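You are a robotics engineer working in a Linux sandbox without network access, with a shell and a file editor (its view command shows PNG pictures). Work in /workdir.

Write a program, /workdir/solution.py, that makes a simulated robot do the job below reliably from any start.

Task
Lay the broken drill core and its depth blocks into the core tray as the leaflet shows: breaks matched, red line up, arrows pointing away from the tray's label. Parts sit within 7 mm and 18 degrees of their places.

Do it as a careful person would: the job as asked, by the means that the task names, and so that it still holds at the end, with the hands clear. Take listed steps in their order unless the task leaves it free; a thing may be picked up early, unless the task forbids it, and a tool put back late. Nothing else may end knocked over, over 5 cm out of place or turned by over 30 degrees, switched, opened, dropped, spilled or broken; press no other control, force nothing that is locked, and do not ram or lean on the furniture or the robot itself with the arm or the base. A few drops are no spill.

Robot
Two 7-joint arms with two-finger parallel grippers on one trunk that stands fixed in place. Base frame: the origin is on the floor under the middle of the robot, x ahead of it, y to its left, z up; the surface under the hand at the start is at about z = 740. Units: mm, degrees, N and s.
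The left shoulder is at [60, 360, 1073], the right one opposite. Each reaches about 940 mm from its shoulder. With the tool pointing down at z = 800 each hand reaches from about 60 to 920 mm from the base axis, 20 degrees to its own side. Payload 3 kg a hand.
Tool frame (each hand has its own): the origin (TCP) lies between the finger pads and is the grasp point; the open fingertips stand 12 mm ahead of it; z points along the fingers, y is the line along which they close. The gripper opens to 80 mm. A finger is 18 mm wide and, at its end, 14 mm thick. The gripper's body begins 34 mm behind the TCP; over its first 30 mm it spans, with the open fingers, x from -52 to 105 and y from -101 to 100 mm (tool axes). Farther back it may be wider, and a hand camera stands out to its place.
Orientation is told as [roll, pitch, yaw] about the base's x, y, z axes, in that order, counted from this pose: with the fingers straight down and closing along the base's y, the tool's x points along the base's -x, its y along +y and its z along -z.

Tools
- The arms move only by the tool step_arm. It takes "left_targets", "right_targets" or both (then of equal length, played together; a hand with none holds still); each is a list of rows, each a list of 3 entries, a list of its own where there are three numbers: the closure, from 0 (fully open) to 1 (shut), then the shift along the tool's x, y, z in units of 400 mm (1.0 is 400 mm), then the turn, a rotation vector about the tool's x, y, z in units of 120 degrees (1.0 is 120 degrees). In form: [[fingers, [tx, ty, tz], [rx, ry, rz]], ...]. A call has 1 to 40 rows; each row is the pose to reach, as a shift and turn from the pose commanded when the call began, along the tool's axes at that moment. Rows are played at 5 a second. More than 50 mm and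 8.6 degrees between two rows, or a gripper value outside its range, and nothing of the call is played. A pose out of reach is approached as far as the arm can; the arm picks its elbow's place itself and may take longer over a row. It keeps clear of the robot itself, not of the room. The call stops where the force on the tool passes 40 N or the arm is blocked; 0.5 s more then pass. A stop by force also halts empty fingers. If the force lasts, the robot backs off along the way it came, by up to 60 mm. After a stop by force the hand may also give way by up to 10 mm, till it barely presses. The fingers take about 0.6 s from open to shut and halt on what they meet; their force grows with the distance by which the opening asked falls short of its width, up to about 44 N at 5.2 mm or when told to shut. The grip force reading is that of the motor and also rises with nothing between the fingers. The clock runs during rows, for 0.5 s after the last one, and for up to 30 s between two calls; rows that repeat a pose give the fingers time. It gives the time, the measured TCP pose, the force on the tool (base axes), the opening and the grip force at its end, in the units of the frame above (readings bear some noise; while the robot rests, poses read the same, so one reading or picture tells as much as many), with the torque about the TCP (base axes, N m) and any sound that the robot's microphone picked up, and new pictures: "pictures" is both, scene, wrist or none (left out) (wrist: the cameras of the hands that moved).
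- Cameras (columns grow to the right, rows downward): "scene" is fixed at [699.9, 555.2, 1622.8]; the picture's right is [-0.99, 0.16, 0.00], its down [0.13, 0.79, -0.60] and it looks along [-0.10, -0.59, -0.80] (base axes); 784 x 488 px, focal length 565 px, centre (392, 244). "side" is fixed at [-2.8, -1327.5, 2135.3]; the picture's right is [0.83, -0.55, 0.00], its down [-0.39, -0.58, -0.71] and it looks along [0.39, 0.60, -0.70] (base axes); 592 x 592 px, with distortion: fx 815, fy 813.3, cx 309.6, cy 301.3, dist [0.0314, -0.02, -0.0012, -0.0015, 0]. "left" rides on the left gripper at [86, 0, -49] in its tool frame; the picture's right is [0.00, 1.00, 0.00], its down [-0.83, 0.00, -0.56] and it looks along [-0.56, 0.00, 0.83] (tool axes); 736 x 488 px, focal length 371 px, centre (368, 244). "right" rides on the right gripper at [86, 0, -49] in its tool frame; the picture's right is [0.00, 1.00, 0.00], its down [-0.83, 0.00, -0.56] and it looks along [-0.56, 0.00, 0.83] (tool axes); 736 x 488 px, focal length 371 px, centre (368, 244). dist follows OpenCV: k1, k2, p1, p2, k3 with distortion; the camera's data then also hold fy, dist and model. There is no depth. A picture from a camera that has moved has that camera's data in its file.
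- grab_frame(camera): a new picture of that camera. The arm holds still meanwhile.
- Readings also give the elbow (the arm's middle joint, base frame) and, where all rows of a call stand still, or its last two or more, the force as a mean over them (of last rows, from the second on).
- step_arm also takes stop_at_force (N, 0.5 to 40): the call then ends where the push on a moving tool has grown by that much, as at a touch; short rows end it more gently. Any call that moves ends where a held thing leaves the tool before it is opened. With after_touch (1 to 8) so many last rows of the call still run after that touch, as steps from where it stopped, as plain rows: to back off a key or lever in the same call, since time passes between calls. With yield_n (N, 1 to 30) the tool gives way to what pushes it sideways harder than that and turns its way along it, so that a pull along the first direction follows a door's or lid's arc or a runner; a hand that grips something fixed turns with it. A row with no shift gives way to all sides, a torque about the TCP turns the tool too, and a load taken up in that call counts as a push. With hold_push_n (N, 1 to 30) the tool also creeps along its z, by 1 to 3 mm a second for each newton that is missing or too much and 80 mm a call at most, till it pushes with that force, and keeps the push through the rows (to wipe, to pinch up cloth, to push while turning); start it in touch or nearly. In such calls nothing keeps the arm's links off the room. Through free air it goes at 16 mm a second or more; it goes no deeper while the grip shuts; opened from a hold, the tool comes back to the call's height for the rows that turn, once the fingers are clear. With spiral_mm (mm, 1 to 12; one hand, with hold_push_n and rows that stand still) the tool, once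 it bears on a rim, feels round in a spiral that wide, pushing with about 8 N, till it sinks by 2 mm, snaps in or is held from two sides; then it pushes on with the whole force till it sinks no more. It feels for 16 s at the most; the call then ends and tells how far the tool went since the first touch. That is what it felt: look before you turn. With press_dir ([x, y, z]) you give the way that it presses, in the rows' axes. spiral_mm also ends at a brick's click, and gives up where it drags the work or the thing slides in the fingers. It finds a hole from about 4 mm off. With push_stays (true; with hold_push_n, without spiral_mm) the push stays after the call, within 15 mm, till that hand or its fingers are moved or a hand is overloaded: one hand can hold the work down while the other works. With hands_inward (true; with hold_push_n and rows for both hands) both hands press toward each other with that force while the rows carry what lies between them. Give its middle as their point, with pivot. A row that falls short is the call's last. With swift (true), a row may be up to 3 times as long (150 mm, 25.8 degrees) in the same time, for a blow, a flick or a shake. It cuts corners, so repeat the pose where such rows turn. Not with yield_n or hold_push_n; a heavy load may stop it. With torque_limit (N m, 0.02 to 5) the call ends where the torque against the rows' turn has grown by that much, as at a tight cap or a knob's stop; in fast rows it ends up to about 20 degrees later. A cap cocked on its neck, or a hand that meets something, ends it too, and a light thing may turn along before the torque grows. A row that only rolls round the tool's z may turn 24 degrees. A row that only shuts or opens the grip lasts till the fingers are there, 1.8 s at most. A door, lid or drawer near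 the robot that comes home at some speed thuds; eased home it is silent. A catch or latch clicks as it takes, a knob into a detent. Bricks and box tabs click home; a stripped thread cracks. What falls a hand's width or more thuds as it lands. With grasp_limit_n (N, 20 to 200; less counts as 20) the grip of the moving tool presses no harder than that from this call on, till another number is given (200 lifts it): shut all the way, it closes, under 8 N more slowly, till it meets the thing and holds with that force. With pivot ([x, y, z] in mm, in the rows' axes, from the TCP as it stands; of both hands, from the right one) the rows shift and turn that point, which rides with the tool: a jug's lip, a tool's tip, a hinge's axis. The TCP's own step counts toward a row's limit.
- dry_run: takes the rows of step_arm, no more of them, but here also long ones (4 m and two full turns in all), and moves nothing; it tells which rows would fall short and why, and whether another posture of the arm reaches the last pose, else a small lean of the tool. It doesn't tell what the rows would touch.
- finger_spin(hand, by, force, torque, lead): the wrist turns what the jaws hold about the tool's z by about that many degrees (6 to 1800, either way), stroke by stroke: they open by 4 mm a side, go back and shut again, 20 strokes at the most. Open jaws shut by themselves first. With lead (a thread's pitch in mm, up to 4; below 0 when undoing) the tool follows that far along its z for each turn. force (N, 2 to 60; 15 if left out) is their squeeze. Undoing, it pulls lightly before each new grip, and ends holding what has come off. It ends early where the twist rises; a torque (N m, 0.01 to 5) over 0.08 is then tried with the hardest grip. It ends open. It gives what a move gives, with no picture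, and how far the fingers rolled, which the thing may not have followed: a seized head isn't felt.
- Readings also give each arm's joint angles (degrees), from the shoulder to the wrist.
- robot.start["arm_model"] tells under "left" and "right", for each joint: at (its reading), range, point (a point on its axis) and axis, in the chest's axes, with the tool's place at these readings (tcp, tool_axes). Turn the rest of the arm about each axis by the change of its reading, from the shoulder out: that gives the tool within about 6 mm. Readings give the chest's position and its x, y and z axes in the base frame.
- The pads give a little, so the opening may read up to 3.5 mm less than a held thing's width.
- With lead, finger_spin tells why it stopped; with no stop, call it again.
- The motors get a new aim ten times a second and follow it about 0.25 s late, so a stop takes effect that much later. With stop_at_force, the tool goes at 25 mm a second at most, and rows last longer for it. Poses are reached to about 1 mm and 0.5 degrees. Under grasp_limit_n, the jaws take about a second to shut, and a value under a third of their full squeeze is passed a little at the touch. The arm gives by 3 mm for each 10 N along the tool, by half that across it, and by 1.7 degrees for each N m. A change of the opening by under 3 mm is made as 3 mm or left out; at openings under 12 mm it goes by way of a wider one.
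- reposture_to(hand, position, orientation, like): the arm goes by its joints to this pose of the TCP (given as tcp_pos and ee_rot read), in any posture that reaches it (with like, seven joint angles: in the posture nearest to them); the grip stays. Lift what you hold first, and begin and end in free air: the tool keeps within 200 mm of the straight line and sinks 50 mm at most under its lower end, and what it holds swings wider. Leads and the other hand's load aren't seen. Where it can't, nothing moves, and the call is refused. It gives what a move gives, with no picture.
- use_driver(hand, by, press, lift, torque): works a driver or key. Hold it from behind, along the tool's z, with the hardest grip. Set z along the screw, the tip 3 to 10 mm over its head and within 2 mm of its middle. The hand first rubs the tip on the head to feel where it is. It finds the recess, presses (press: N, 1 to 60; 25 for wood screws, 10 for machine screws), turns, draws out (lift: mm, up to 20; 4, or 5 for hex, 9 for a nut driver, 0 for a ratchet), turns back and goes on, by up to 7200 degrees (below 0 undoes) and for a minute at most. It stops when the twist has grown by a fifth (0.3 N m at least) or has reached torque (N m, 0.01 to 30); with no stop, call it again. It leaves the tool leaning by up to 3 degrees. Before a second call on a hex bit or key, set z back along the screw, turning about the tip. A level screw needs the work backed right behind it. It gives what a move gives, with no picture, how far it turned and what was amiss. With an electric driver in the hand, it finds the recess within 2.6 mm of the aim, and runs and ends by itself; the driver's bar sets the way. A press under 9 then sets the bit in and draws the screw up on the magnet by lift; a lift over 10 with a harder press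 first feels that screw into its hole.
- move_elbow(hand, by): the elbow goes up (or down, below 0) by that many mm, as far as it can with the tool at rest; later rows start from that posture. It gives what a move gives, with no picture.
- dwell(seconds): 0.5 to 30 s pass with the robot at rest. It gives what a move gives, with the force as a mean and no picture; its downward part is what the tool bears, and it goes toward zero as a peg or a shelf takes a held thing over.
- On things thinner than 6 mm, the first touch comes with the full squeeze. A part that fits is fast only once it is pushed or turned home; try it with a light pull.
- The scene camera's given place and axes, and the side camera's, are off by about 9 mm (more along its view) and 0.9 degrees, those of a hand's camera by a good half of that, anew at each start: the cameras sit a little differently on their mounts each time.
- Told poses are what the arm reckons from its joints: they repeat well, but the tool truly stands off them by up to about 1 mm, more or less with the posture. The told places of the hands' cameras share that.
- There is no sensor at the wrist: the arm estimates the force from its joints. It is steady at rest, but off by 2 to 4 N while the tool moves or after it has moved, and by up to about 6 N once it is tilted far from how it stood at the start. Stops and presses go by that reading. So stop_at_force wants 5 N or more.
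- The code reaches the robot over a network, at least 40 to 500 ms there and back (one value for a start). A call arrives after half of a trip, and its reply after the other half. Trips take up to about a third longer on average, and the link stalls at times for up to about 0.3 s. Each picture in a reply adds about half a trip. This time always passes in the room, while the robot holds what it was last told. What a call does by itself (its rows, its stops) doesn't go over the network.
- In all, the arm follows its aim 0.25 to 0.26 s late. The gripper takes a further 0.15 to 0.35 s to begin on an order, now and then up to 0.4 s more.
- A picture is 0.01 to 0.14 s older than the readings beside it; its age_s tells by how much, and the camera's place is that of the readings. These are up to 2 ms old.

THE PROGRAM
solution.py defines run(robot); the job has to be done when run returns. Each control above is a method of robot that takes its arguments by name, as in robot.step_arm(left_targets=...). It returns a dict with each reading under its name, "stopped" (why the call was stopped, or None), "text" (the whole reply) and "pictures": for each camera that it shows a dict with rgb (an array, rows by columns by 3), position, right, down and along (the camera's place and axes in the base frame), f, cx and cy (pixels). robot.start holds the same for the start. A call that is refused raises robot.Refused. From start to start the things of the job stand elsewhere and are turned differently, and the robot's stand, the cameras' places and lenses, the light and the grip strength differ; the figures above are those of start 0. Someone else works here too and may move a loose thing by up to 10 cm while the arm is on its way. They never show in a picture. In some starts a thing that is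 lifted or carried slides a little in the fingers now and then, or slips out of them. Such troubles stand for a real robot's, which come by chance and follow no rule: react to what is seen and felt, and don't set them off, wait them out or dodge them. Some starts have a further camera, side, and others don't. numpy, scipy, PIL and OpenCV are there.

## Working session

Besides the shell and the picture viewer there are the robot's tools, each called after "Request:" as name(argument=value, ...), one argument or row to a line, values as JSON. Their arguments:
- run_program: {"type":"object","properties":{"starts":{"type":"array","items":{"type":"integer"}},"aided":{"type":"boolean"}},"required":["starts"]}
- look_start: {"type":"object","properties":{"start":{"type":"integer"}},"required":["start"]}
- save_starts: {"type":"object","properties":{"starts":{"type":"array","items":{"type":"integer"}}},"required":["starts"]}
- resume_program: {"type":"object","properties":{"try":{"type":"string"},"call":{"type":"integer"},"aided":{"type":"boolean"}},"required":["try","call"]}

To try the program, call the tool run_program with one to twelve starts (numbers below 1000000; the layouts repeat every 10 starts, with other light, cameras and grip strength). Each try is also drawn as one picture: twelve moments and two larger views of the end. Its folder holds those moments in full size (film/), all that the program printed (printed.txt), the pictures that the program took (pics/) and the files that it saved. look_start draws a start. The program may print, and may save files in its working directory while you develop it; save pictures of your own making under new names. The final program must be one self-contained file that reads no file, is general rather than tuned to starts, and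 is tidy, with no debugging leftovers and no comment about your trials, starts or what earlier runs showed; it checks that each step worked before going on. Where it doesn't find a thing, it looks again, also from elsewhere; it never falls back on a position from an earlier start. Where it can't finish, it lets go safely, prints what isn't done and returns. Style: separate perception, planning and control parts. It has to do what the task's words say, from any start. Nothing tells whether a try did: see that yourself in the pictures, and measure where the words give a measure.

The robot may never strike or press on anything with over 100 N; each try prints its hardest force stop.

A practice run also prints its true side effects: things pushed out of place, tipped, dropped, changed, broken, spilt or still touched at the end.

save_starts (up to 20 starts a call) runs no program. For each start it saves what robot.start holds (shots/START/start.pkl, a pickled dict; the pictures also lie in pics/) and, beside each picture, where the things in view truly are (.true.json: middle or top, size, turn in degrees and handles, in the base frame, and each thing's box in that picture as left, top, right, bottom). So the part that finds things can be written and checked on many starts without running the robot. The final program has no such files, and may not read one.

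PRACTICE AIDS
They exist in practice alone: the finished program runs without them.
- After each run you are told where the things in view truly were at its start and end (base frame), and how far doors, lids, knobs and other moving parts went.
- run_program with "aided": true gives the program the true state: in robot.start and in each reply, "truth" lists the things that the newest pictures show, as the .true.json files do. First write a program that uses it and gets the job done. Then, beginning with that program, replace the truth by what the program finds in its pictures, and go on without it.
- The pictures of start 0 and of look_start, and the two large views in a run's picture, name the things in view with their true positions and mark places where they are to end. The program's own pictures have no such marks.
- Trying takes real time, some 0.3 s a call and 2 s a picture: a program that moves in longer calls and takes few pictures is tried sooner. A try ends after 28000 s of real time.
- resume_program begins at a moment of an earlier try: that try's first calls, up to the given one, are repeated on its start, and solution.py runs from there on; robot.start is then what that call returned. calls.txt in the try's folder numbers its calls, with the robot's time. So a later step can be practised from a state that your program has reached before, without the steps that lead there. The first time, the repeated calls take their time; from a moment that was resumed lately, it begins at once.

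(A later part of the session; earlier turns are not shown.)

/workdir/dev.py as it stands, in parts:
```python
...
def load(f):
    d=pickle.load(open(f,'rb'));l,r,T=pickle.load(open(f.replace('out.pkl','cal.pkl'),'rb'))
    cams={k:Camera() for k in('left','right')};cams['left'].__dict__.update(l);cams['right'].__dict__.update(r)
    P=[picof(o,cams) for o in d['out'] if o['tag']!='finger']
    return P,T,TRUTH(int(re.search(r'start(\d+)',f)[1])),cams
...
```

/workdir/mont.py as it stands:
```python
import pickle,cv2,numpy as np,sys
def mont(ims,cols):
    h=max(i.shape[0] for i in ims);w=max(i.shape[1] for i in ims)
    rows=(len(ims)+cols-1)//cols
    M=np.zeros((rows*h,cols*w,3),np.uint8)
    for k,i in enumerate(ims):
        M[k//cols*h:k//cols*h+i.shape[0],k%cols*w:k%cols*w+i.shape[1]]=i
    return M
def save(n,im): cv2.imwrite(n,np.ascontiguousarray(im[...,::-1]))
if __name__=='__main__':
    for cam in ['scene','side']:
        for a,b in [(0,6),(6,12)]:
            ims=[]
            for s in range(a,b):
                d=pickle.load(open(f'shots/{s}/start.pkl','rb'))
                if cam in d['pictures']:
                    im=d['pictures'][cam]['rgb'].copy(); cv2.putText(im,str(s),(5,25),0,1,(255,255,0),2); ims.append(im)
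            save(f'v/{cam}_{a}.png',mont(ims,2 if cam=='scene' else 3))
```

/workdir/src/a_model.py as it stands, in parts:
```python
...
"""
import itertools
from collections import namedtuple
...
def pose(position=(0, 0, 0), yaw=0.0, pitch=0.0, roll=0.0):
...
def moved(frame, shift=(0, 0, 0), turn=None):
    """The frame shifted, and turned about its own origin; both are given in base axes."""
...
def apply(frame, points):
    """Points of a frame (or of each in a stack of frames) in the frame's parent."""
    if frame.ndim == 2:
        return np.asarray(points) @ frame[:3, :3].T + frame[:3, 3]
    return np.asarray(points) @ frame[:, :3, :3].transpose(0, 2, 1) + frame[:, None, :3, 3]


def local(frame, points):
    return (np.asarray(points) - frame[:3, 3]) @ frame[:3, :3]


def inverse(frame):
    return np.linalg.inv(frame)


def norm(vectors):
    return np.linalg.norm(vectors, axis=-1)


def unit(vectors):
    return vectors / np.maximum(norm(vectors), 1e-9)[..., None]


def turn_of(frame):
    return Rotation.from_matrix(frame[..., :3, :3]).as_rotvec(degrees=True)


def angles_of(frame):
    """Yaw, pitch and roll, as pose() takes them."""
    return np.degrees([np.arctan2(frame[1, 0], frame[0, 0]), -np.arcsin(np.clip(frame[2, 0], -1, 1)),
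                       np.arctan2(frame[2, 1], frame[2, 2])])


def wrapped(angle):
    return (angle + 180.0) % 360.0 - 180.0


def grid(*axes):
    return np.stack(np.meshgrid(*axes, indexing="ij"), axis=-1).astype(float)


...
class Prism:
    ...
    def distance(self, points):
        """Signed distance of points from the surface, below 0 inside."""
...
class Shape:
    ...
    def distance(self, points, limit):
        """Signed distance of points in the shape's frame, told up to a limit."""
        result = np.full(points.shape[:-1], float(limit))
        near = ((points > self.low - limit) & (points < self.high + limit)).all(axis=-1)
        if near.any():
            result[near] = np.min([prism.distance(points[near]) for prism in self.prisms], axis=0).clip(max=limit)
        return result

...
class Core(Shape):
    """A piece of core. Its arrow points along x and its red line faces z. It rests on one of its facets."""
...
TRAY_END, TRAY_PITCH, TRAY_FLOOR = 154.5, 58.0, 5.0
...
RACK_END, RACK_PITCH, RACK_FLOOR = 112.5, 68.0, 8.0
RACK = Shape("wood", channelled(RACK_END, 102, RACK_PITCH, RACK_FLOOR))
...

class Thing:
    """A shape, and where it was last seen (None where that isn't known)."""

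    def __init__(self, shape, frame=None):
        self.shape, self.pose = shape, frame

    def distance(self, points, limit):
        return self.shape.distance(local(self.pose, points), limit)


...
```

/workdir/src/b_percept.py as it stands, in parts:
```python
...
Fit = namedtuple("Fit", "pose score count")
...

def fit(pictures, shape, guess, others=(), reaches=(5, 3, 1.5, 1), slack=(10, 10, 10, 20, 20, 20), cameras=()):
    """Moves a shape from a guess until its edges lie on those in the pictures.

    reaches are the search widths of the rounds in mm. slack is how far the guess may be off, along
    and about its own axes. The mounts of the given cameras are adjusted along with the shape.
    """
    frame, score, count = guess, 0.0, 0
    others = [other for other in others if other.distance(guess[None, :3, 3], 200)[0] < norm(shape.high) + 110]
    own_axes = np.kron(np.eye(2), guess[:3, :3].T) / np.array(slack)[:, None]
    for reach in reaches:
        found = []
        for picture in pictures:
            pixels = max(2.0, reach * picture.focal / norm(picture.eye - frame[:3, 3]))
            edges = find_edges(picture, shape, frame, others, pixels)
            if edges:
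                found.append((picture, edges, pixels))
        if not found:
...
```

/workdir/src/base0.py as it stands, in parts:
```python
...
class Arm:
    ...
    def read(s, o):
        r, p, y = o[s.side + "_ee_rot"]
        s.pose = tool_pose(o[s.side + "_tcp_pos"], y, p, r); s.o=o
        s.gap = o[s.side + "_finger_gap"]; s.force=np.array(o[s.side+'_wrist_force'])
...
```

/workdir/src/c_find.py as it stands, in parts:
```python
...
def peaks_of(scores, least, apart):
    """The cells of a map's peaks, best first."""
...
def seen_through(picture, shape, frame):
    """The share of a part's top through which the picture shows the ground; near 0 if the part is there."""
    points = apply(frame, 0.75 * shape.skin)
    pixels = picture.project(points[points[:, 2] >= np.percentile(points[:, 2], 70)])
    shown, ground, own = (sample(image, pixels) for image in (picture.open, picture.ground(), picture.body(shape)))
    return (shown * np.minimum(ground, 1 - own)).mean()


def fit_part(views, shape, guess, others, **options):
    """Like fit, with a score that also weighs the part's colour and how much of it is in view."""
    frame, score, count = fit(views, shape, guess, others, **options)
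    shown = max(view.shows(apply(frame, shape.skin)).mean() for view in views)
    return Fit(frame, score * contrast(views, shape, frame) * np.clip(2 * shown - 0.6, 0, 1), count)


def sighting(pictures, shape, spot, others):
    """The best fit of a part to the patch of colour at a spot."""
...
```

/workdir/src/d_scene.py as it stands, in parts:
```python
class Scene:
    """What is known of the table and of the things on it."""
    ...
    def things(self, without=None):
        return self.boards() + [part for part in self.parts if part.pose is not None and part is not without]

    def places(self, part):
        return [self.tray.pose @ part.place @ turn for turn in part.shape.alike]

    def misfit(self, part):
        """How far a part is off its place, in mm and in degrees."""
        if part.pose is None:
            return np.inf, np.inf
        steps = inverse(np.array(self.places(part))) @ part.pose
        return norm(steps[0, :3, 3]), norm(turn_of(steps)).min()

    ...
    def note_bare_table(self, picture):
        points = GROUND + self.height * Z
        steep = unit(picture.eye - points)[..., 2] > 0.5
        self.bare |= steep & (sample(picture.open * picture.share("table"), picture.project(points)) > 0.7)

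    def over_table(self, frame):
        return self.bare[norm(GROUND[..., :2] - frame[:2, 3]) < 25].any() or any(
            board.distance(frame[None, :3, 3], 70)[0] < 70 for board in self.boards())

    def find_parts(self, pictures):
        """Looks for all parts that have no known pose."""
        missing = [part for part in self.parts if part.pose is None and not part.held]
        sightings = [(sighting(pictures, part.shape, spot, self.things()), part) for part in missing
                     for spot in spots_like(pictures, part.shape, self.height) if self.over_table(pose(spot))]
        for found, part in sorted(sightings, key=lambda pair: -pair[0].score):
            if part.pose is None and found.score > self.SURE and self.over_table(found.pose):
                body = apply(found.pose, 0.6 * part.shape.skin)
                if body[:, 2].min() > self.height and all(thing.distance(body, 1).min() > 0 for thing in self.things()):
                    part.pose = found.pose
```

```bash
cd /workdir && python - <<'E'
import pickle
d=pickle.load(open('shots/0/start.pkl','rb'));print([j['range'] for j in d['arm_model']['right']['joints']] if 'joints' in d['arm_model']['right'] else d['arm_model']['right'].keys())
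s=open('src/b_percept.py').read()
s=s.replace("slack=(10, 10, 10, 20, 20, 20), cameras=()):","slack=(10, 10, 10, 20, 20, 20), axes=None,\n        cameras=()):")
s=s.replace("""along
    and about its own axes. The mounts of the given cameras are adjusted along with the shape.""","""along and
    about its own axes or the given ones. The mounts of the given cameras are adjusted along with the shape.""")
s=s.replace("own_axes = np.kron(np.eye(2), guess[:3, :3].T) /","own_axes = np.kron(np.eye(2), (guess if axes is None else axes)[:3, :3].T) /")
open('src/b_percept.py','w').write(s)
s=open('src/a_model.py').read()
s=s.replace('''class Thing:''','''def box_skin(low, high, spacing):
    points = grid(*(np.linspace(a, b, int(np.ceil((b - a) / spacing)) + 1) for a, b in zip(low, high))).reshape(-1, 3)
    return points[((points == low) | (points == high)).any(axis=1)]


# The robot. A finger's boxes are given from its pad outward, all in the tool's frame.
SIDES = {"left": 1, "right": -1}
SHOULDERS = {side: np.array([60.0, 360.0 * sign, 1073.0]) for side, sign in SIDES.items()}
UPPER_ARM, FOREARM, WRIST_BEHIND, WRIST_ASIDE = 326.6, 392.8, 207.0, 88.0
FINGERS_DOWN = np.diag([-1.0, 1.0, -1.0, 1.0])
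WIDE_OPEN, PAD_AHEAD, PAD_HALF_WIDTH = 80.0, 12.0, 9.0
FINGER = [box_skin((-9, 0, -7), (9, 15, 12), 5), box_skin((-10, 4, -20), (10, 21, -12), 10),
          box_skin((-11, 10, -34), (11, 27, -26), 11)]
HAND = np.concatenate([box_skin((-23, -102, -100), (23, 102, -34), 12), box_skin((-32, -45, -126), (32, 45, -50), 16),
                       box_skin((-53, -16, -85), (107, 16, -38), 16)])


def finger_points(opening):
    """Points on each of the two fingers."""
    finger = np.concatenate(FINGER) + opening / 2 * Y
    return np.array([finger, finger * [1, -1, 1]])


def tool_pose(position, yaw=0.0, pitch=0.0):
    return pose(position, yaw, pitch) @ FINGERS_DOWN


class Thing:''')
open('src/a_model.py','w').write(s)
E
cat >> src/d_scene.py <<'E'

    def settle(self, picture, part):
        """Sharpens a part's pose by the knowledge that it lies level on the table or in a channel, if it does."""
        floors = [floor for board, floor in [(self.tray, TRAY_FLOOR)] + [(rack, RACK_FLOOR) for rack in self.racks]
                  if (np.abs(local(board.pose, part.pose[:3, 3]))[:2] < board.shape.high[:2]).all()]
        rest = max(part.shape.rests, key=lambda rest: rest[2, :3] @ part.pose[2, :3])
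        yaw, _, roll = angles_of(part.pose @ inverse(rest))
        rolls = isinstance(part.shape, Core)
        level = pose(part.pose[:3, 3], yaw, 0, roll * rolls) @ moved(rest, -rest[:3, 3])
        rise = self.height + max(floors, default=0) + rest[2, 3] - level[2, 3]
        if abs(rise) < 4 and norm(turn_of(inverse(level) @ part.pose)) < 5:
            ray = picture.eye - level[:3, 3]
            part.pose = fit([picture], part.shape, moved(level, rise * ray / ray[2]), self.things(part), (1.5, 1),
                            (5, 5, 0.1, 10 if rolls else 0.5, 0.3, 10), pose(yaw=yaw)).pose

    def review(self, picture, sought=()):
        """Takes in a new picture: measures the sought parts anew, and notes which others have left their places."""
        self.note_bare_table(picture)
        for part in self.parts:
            if part.pose is not None and part in sought:
                others, spot = self.things(part), np.r_[part.pose[:2, 3], self.height + 20]
                found = max(fit_part([picture], part.shape, part.pose, others),
                            sighting([picture], part.shape, spot, others), key=lambda found: found.score)
                part.pose = found.pose if self.plausible(part, found) else None
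            elif part.pose is not None and seen_through(picture, part.shape, part.pose) > 0.4:
                part.pose = None
        self.find_parts([picture])
        for part in sought:
            if part.pose is not None:
                self.settle(picture, part)

    def measure_hold(self, picture, part, tool, hold):
        """The pose of a held part in the tool's frame, as the picture shows it; None if it isn't made out."""
        slack = (4, 0.4, 4, 6 if isinstance(part.shape, Core) else 0.5, 8, 0.5)
        best = Fit(None, self.SURE, 0)
        for x, z, pitch in [(0, 0, 0)] + list(itertools.product((0, -10, 10), (4,), (0, -15, 15))):
            found = fit([picture], part.shape, tool @ pose((x, 0, z), 0, pitch) @ hold, (), (5, 3, 1.5, 1), slack, tool)
            best = max(best, found, key=lambda found: found.score)
            if best.score > 0.7:
                break
        return None if best.pose is None else inverse(tool) @ best.pose
E
python - <<'E'
s=open('/workdir/src/d_scene.py').read()
a=s.index("            if part.pose is None and found.score > self.SURE");b=s.index("    def settle")
s=s[:a]+'''            if part.pose is None and self.plausible(part, found):
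                part.pose = found.pose

    def plausible(self, part, found):
        """Whether a fit is good, and puts the part on the table and in no other thing's room."""
        if found.score < self.SURE or not self.over_table(found.pose):
            return False
        body = apply(found.pose, 0.6 * part.shape.skin)
        return body[:, 2].min() > self.height and all(thing.distance(body, 1).min() > 0 for thing in self.things(part))

'''+s[b:]
open('/workdir/src/d_scene.py','w').write(s)
E
cat > src/e_plan.py <<'E'


# ======================================================================================
# Planning
# ======================================================================================

Grasps = namedtuple("Grasps", "tools widths costs")
Move = namedtuple("Move", "cost side grasp width end lift")
NO_MOVE = Move(np.inf, None, None, None, None, None)
HOVER, SPARE_OPENING = 55.0, 8.0


def arm_joints(side, tools):
    """Where the wrist and the raised elbow are for these tool poses, and the way from the tool's axis to the wrist."""
    axes, shoulder = tools[:, :3, 2], SHOULDERS[side]
    behind, elbows = tools[:, :3, 3] - WRIST_BEHIND * axes, shoulder
    for _ in range(2):
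        aside = unit(np.cross(axes, np.cross(elbows - behind, axes)))
        wrists = behind + WRIST_ASIDE * aside
        span, outward = norm(wrists - shoulder)[:, None], unit(wrists - shoulder)
        along = (span ** 2 + UPPER_ARM ** 2 - FOREARM ** 2) / (2 * span)
        up = np.sqrt(np.maximum(UPPER_ARM ** 2 - along ** 2, 0)) * unit(Z - outward * outward[:, 2:])
        elbows = shoulder + along * outward + up
    return wrists, elbows, aside


def posture_costs(side, tools):
    """How awkward these tool poses are for the arm; infinite where it can't take them."""
    wrists, elbows, aside = arm_joints(side, tools)
    slack = UPPER_ARM + FOREARM - norm(wrists - SHOULDERS[side])
    twist = np.degrees(np.arctan2((aside * tools[:, :3, 1]).sum(axis=1), (aside * tools[:, :3, 0]).sum(axis=1)))
    twist = np.abs(wrapped(twist + 45 * SIDES[side]))
    bend, tilt = (np.degrees(np.arccos(np.clip((tools[:, :3, 2] * way).sum(axis=1), -1, 1)))
                  for way in (unit(elbows - wrists), -Z))
    costs = (tilt / 25) ** 2 + np.maximum((25 - slack) / 12, 0) ** 2 + np.maximum((twist - 130) / 15, 0) ** 2
    return np.where((slack > 6) & (twist < 158) & (bend > 25) & (tilt < 56), costs, np.inf)


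def split(side, tool):
    """A tool pose as position, lean and yaw, with the yaw counted within the range of the arm's last joint."""
    up = -tool[:3, 2]
    lean = unit(np.cross(Z, up)) * np.degrees(np.arccos(np.clip(up[2], -1, 1)))
    yaw = angles_of(moved(tool, turn=-lean) @ FINGERS_DOWN)[0]
    outward = tool[:3, 3] - SHOULDERS[side]
    middle = np.degrees(np.arctan2(outward[1], outward[0])) - 45 * SIDES[side]
    return np.r_[tool[:3, 3], lean[:2], middle + wrapped(yaw - middle)]


def path_through(side, tools, stride=30.0):
    """Tool poses in short steps from the first of the given ones through the others."""
    path = [tools[0]]
    for start, end in itertools.pairwise(split(side, tool) for tool in tools):
        count = int(np.ceil(max(norm((end - start)[:3]) / stride, norm((end - start)[3:]) / 7.0)))
        path += [moved(tool_pose(step[:3], step[5]), turn=np.r_[step[3:5], 0])
                 for step in np.linspace(start, end, count + 1)[1:]]
    return np.array(path)


def above(tools, height):
    """Tool poses drawn upward in the plane of the pads, so that open fingers slip past what is between them."""
    closing = tools[..., :3, 1]
    return moved(tools, height * unit(Z - closing * closing[..., 2:]))


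def pad_depth(pitch):
    """How far a pad reaches below the TCP when the tool is pitched."""
    return PAD_AHEAD * np.cos(np.radians(pitch)) + PAD_HALF_WIDTH * abs(np.sin(np.radians(pitch)))


@functools.cache
def grasps_of(shape):
    """The tool's poses in a part's frame in which it can hold the part."""
    if isinstance(shape, Core):
        spots = [x for x in (0, -12, 12, -24, 24) if abs(x) < shape.length / 2 - 12]
        holds = [(pose((x, 0, 0), roll=roll), bite, pitch, 2 * Core.RADIUS, cost + (x / 11) ** 2)
                 for roll in np.arange(-180, 180, 4.5) for x in spots for pitch in range(-50, 51, 10)
                 for bite, cost in ((9.0, 0.0), (4.8, 0.4), (2.8, 2.0 + abs(pitch) / 10))]
    else:
        holds = [(pose(yaw=yaw, pitch=quarter), bite, pitch, width, cost)
                 for yaw, width in ((0, 2 * shape.high[1]), (90, 2 * shape.high[0])) for quarter in range(0, 360, 90)
                 for pitch in range(-45, 46, 15) for bite, cost in ((6.0, 0.0), (-1.0, 0.4), (-8.5, 1.5))
                 if quarter == 0 or bite > 0]
    tools = [frame @ pose((0, 0, pad_depth(pitch) - bite), 0, pitch) @ tool_pose((0, 0, 0), flip)
             for frame, bite, pitch, _, _ in holds for flip in (0, 180)]
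    return Grasps(np.array(tools), *np.repeat([hold[3:] for hold in holds], 2, axis=0).T)


def tilt_of(frame):
    return np.degrees(np.arccos(np.clip(frame[2, 2], -1, 1)))


class Planner:
    """Chooses moves and paths that keep the hand clear of all that the scene holds."""
    REGRASP = 12.0

    def __init__(self, scene):
        self.scene = scene
        self.mishaps = []

    def room(self, points, without=None, limit=16.0):
        """For each row of points, their least distance from the table and the things on it."""
        heights = points[..., 2] - self.scene.height
        distances = np.minimum(heights, self.scene.obstacles.query(points, distance_upper_bound=limit)[0])
        low = heights < 65 + limit
        if low.any():
            near = points[low]
            for thing in self.scene.things(without):
                middle = thing.pose[:3, 3]
                if norm(middle - middle.clip(near.min(axis=0), near.max(axis=0))) < norm(thing.shape.low) + 35 + limit:
                    distances[low] = np.minimum(distances[low], thing.distance(near, limit))
        return distances.min(axis=-1).clip(max=limit)

    def finger_room(self, tools, openings, without):
        points = np.array([finger_points(opening).reshape(-1, 3) for opening in np.atleast_1d(openings)])
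        return self.room(apply(tools, points), without)

    def arm_room(self, side, tools, without):
        """The room around the hand's body, the wrist and the forearm."""
        wrists, elbows, aside = arm_joints(side, tools)
        across, forearm = np.cross(tools[:, :3, 2], aside), unit(elbows - wrists)
        balls = [tools[:, :3, 3] - behind * tools[:, :3, 2] for behind in (140, 190, 240)]
        balls += [wrists + 60 * sign * across + back * forearm for sign in (-1, 0, 1) for back in (0, 70, 140)]
        return np.minimum(self.room(apply(tools, HAND), without), self.room(np.stack(balls, 1), without, 76) - 60)

    def reach_costs(self, side, tools):
        """A quick lower bound of the cost of gripping or letting go at these tool poses."""
        costs = np.full(len(tools), np.inf)
        upright = (tools[:, 2, 2] < -0.55) & (np.abs(tools[:, 2, 1]) < 0.4)
        costs[upright] = posture_costs(side, tools[upright])
        for mishap in self.mishaps:
            same = (norm(tools[:, :3, 3] - mishap[:3, 3]) < 15) & ((tools * mishap)[:, :3, :3].sum(axis=(1, 2)) > 2.98)
            costs += 4 * same
        return costs

    def room_costs(self, side, part, tools, widths, most_lift):
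        """The cost of tight room at these tool poses, and how far each has to be raised to clear the fingers."""
        lifts, costs = np.zeros(len(tools)), np.full(len(tools), np.inf)
        fingers = self.finger_room(tools, widths + SPARE_OPENING, part)
        while (tight := (fingers < 0.8) & (lifts + 1.0 - fingers <= most_lift)).any():
            lifts[tight] += 1.0 - fingers[tight]
            raised = moved(tools[tight], lifts[tight, None] * Z)
            fingers[tight] = self.finger_room(raised, widths[tight] + SPARE_OPENING, part)
        clear = fingers >= 0.8
        if clear.any():
            tools = moved(tools[clear], lifts[clear, None] * Z)
            approach = np.concatenate([above(tools, height) for height in (0, HOVER / 2, HOVER)])
            body = self.arm_room(side, approach, part).reshape(3, -1).min(axis=0)
            costs[clear] = np.where(body > 3, 12 * np.exp(1 - body / 3) + (lifts[clear] / 2.5) ** 2, np.inf)
        return costs, lifts

    def best_move(self, part, start, end, bound=np.inf):
        """The best way to take a part from one pose to another in a single hold."""
        grasps, best = grasps_of(part.shape), NO_MOVE._replace(cost=bound)
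        picks, puts = start @ grasps.tools, end @ grasps.tools
        for side in SIDES:
            floor = grasps.costs + self.reach_costs(side, picks) + self.reach_costs(side, puts)
            order = np.argsort(floor)
            for chosen in np.array_split(order, len(order) // 24):
                chosen = chosen[floor[chosen] < best.cost]
                if not len(chosen):
                    break
                costs = floor[chosen] + self.room_costs(side, part, picks[chosen], grasps.widths[chosen], 0)[0]
                chosen, costs = chosen[costs < best.cost], costs[costs < best.cost]
                if len(chosen):
                    more, lifts = self.room_costs(side, part, puts[chosen], grasps.widths[chosen], 8)
                    i = (costs + more).argmin()
                    if costs[i] + more[i] < best.cost:
                        best = Move(costs[i] + more[i], side, grasps.tools[chosen[i]], grasps.widths[chosen[i]],
                                    end, lifts[i])
        return best if best.side else NO_MOVE

    def best_of(self, part, start, ends, bound=np.inf):
        """The best move to any of some (pose, extra cost) pairs."""
        best = NO_MOVE
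        for end, extra in ends:
            move = self.best_move(part, start, end, min(bound, best.cost) - extra)
            if move.side:
                best = move._replace(cost=move.cost + extra)
        return best

    def goals(self, part):
        """The poses in which a part may be let go at its place; a core rights itself from a slight roll."""
        rolls = (0, -4.5, 4.5) if isinstance(part.shape, Core) else (0,)
        return [(place @ pose(roll=roll), abs(roll) / 2) for place in self.scene.places(part) for roll in rolls]

    def free_spots(self, part):
        """Places on the bare table with much room around them, near the robot's middle."""
        points = GROUND + self.scene.height * Z
        bare = self.scene.bare.copy()
        for thing in self.scene.things():
            bare[thing.distance(points + 10 * Z, 8) < 6] = thing is part and self.scene.on_bare_table(part)
        space = ndimage.distance_transform_edt(ndimage.binary_closing(bare)) * CELL
        farthest = np.max([norm((points - shoulder)[..., :2]) for shoulder in SHOULDERS.values()], axis=0)
        worth = (space > 30) * (np.minimum(space, 70) - np.maximum(farthest - 760, 0) / 8)
        return [points[cell] for cell in itertools.islice(peaks_of(worth, 0, 50), 8)]

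    def rests(self, part, most_tilt):
        """Poses in which a part can be set down to be taken anew, each with a cost; the least tilted first."""
        rests = []
        for rank, spot in enumerate(self.free_spots(part)):
            rests += [(pose(spot, yaw) @ rest, 2 + 0.3 * rank + 1.5 * abs(np.sin(np.radians(yaw))) + tilt_of(rest) / 2)
                      for rest in part.shape.rests if tilt_of(rest) <= most_tilt for yaw in range(0, 360, 45)]
        rests += [(self.scene.tray.pose @ pose((x, -TRAY_PITCH, part.place[2, 3]), yaw), 0.0)
                  for x in range(-90, 91, 45) for yaw in (0, 180)]
        others = [other for other in self.scene.parts if other.pose is not None and other is not part]
        skins = apply(np.array([rest for rest, _ in rests]), part.shape.skin)
        free = self.room(skins, part) > -0.5
        for other in others:
            free &= other.distance(skins, 12).min(axis=1) > 10
        return sorted(itertools.compress(rests, free), key=lambda pair: pair[1])

    def next_move(self, part):
        """The move that takes a part to its place, or else to a rest from which that is easier."""
        goals = self.goals(part)
        best, found = self.best_of(part, part.pose, goals), 0
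        if best.cost < self.REGRASP + 4 or not self.best_move(part, part.pose, part.pose).side:
            return best
        for rest, extra in self.rests(part, tilt_of(part.pose) + 9):
            bound = best.cost - self.REGRASP - extra
            if bound <= 0 or found == 4:
                break
            move = self.best_move(part, part.pose, rest, bound)
            if move.side:
                spot = rest @ inverse(max(part.shape.rests, key=lambda other: other[2, :3] @ rest[2, :3]))
                righter = [(spot @ other, (tilt_of(other) - tilt_of(rest) + 36).clip(0) / 3)
                           for other in part.shape.rests if 0 < tilt_of(rest) - tilt_of(other) - 1 < 90]
                onward = self.best_of(part, rest, goals + righter, bound - move.cost)
                if onward.side:
                    best, found = move._replace(cost=move.cost + onward.cost + extra + self.REGRASP), found + 1
        return best

    def release(self, side, part, hold, width, ends):
        """The first of some poses at which the part can be let go from its present hold."""
        for end in ends:
            tool = (end @ inverse(hold))[None]
            if np.isfinite(self.reach_costs(side, tool)[0]):
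                costs, lifts = self.room_costs(side, part, tool, np.array([width]), 9)
                if np.isfinite(costs[0]):
                    return Move(costs[0], side, inverse(hold), width, end, lifts[0])
        return NO_MOVE

    def entry(self, part, end):
        """The shift along the tray at which a part comes down clear of its neighbours, and the room it has there."""
        shifts = np.arange(-10, 24, 0.5)[:, None] * self.scene.tray.pose[:3, 0]
        room = self.room(apply(end, part.shape.corners) + 8 * Z + shifts[:, None], part, 3.5)
        best = np.argmax(room - 0.02 * norm(shifts))
        return shifts[best], room[best]

    def route(self, side, start, goal, opening, load=None):
        """A clear path between two tool poses, or None. load is a held part's points in the tool's frame."""
        def drawn_in(tool):
            return moved(tool, rise * Z + pull * unit((SHOULDERS[side] - tool[:3, 3]) * [1, 1, 0]))

        best, least = None, np.inf
        for rise, pull in sorted(itertools.product((0, 20, 50, 100, 170), (0, 50, 110, 200)), key=sum):
            cost = (2 * rise + pull) / 40
            path = path_through(side, [start, drawn_in(start), drawn_in(goal), goal])[1:]
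            if not len(path):
                return goal[None]
            if cost < least and np.isfinite(posture_costs(side, path)).all():
                room = np.minimum(self.arm_room(side, path, None), self.finger_room(path, opening, None))
                if load is not None:
                    room = np.minimum(room, self.room(apply(path, load)))
                cost += np.sum(((16 - room) / 5) ** 4)
                if room.min() > 2 and cost < least:
                    best, least = path, cost
        return best
E
sed -i 's/^import itertools$/import functools\nimport itertools/' src/a_model.py
python - <<'E'
s=open('/workdir/src/d_scene.py').read()
a=s.index("        floors = [floor for board");b=s.index("        rest = max(part.shape.rests")
s=s[:a]+s[b:]
s=s.replace("max(floors, default=0)","self.floor_under(part.pose)")
s=s.replace('''    def settle(self''','''    def floor_under(self, frame):
        """How high above the table the channels lie at a place; 0 off the tray and the racks."""
        return max((TRAY_FLOOR if board is self.tray else RACK_FLOOR for board in [self.tray] + self.racks
                    if (np.abs(local(board.pose, frame[:3, 3]))[:2] < board.shape.high[:2]).all()), default=0.0)

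    def settle(self''')
open('/workdir/src/d_scene.py','w').write(s)
s=open('/workdir/src/e_plan.py').read()
s=s.replace("self.scene.on_bare_table(part)","not self.scene.floor_under(part.pose)")
open('/workdir/src/e_plan.py','w').write(s)
E
(python t9.py 0 > o0.txt 2>&1 & python t9.py 1 > o1.txt 2>&1; wait; cut -c1-200 o0.txt o1.txt)
cat > t11.py <<'E'
from dev import *
def scene_of(k):
    d=pickle.load(open(f'v/scene{k}.pkl','rb'));S=Scene();S.tray.pose=d['tray'];S.height=d['tray'][2,3];S.racks=[Thing(RACK,r) for r in d['racks']];S.bare=d['bare'];S.obstacles=cKDTree(d['obst'])
    for p,T in zip(S.parts,d['parts']):p.pose=T
    return S
def desc(T): return 'tilt %.0f lean %.0f'%(np.degrees(np.arccos(-T[2,2].clip(-1,1))),np.degrees(np.arcsin(T[2,1])))
if __name__=='__main__':
  for k in sys.argv[1:]:
    S=scene_of(k);pl=Planner(S);print('layout',k)
    for p in S.parts:
        y,_,r=angles_of(p.pose);p.pose=pose([*p.pose[:2,3],S.height+S.floor_under(p.pose)-p.shape.low[2]],y,0,r*(abs(r)>5))
    for p in S.parts:
        for i in range(6):
            t=time.time();m=pl.next_move(p)
            if not m.side: print('  NO MOVE',p.name,p.pose[:3,3],'%.0fs'%(time.time()-t));p.pose=S.places(p)[0];break
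            a,b=p.pose@m.grasp,m.end@m.grasp;t1=time.time();r=pl.route(m.side,above(a,HOVER),moved(b,HOVER*Z),m.width,apply(inverse(m.grasp),p.shape.skin));s=p.pose;p.pose=m.end;done=S.misfit(p)[0]<1
            if m.cost>4 or not done or r is None: print('  %-20s %s %5.1f (%.0f,%.0f) %s -> %s %s lift %.1f roll %.0f  %s  %.1fs %.1fs'%(p.name[:20],m.side[0],m.cost,*s[:2,3],desc(a),'goal' if done else '(%.0f,%.0f,%.0f)'%(*m.end[:2,3],angles_of(m.end)[0]),desc(b),m.lift,angles_of(m.end)[2],'NOROUTE' if r is None else '%d z%.0f'%(len(r),r[:,2,3].max()),t1-t,time.time()-t1))
            if done: break
E
(timeout 280 python t11.py 2 9 > o0.txt 2>&1 & timeout 280 python t11.py 3 > o1.txt 2>&1; wait; cat o0.txt o1.txt)
```

```text
dict_keys(['at', 'range', 'point', 'axis', 'slides', 'tcp', 'tool_axes'])
1 True [760. -60. 740.] [765.01 -59.37 740.4 ] -90.0 [[-15.0, -307.9], [-4.9, 326.0]] board [155.12   0.     0.57] -226.0 203.0 41022 t 8 20 5
5 True [ 712. -256.  740.] [ 715.3  -259.93  740.73] -90.1 [[-15.0, 328.1], [-14.9, -308.3]] board [154.97   0.     0.57] -225.0 203.0 25235 t 8 21 5
    long basalt piece [ 0.14 -0.37  0.24] [ 0.23  0.12 22.76]
26 True [ 712. -152.  740.] [ 714.85 -159.53  740.01] -90.1 [[-14.9, 327.7], [-15.0, -307.7]] board [129.     0.2    0.32] -207.0 211.0 29634 t 9 23 7
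    short laterite piece [ 1.52 -1.34 -2.06] [0.03 0.07 1.67]
29 True [716. -56. 740.] [715.12 -59.4  740.84] -89.9 [[-15.5, 327.8], [-14.5, -307.8]] board [155.39  -0.     0.58] -239.0 207.0 39986 t 9 27 5
    long basalt piece [ 0.21  1.1  -0.9 ] [ 1.64  0.78 91.67]
3 True [ 764. -152.  740.] [ 765.21 -160.02  740.05] -89.8 [[-15.6, 328.4], [-14.1, -307.9]] board [183.77  -0.04   1.51] -245.0 274.0 41016 t 8 20 6
22 True [ 712. -112.  740.] [ 715.21 -109.83  741.56] -90.1 [[-14.8, 327.7], [-15.3, -307.4]] board [155.03   0.     0.58] -232.0 205.0 34658 t 8 22 5
27 True [ 708. -156.  740.] [ 714.99 -159.39  740.43] -89.9 [[-15.3, 328.1], [-14.9, -307.8]] board [155.45   0.     0.57] -222.0 204.0 27530 t 9 24 6
```

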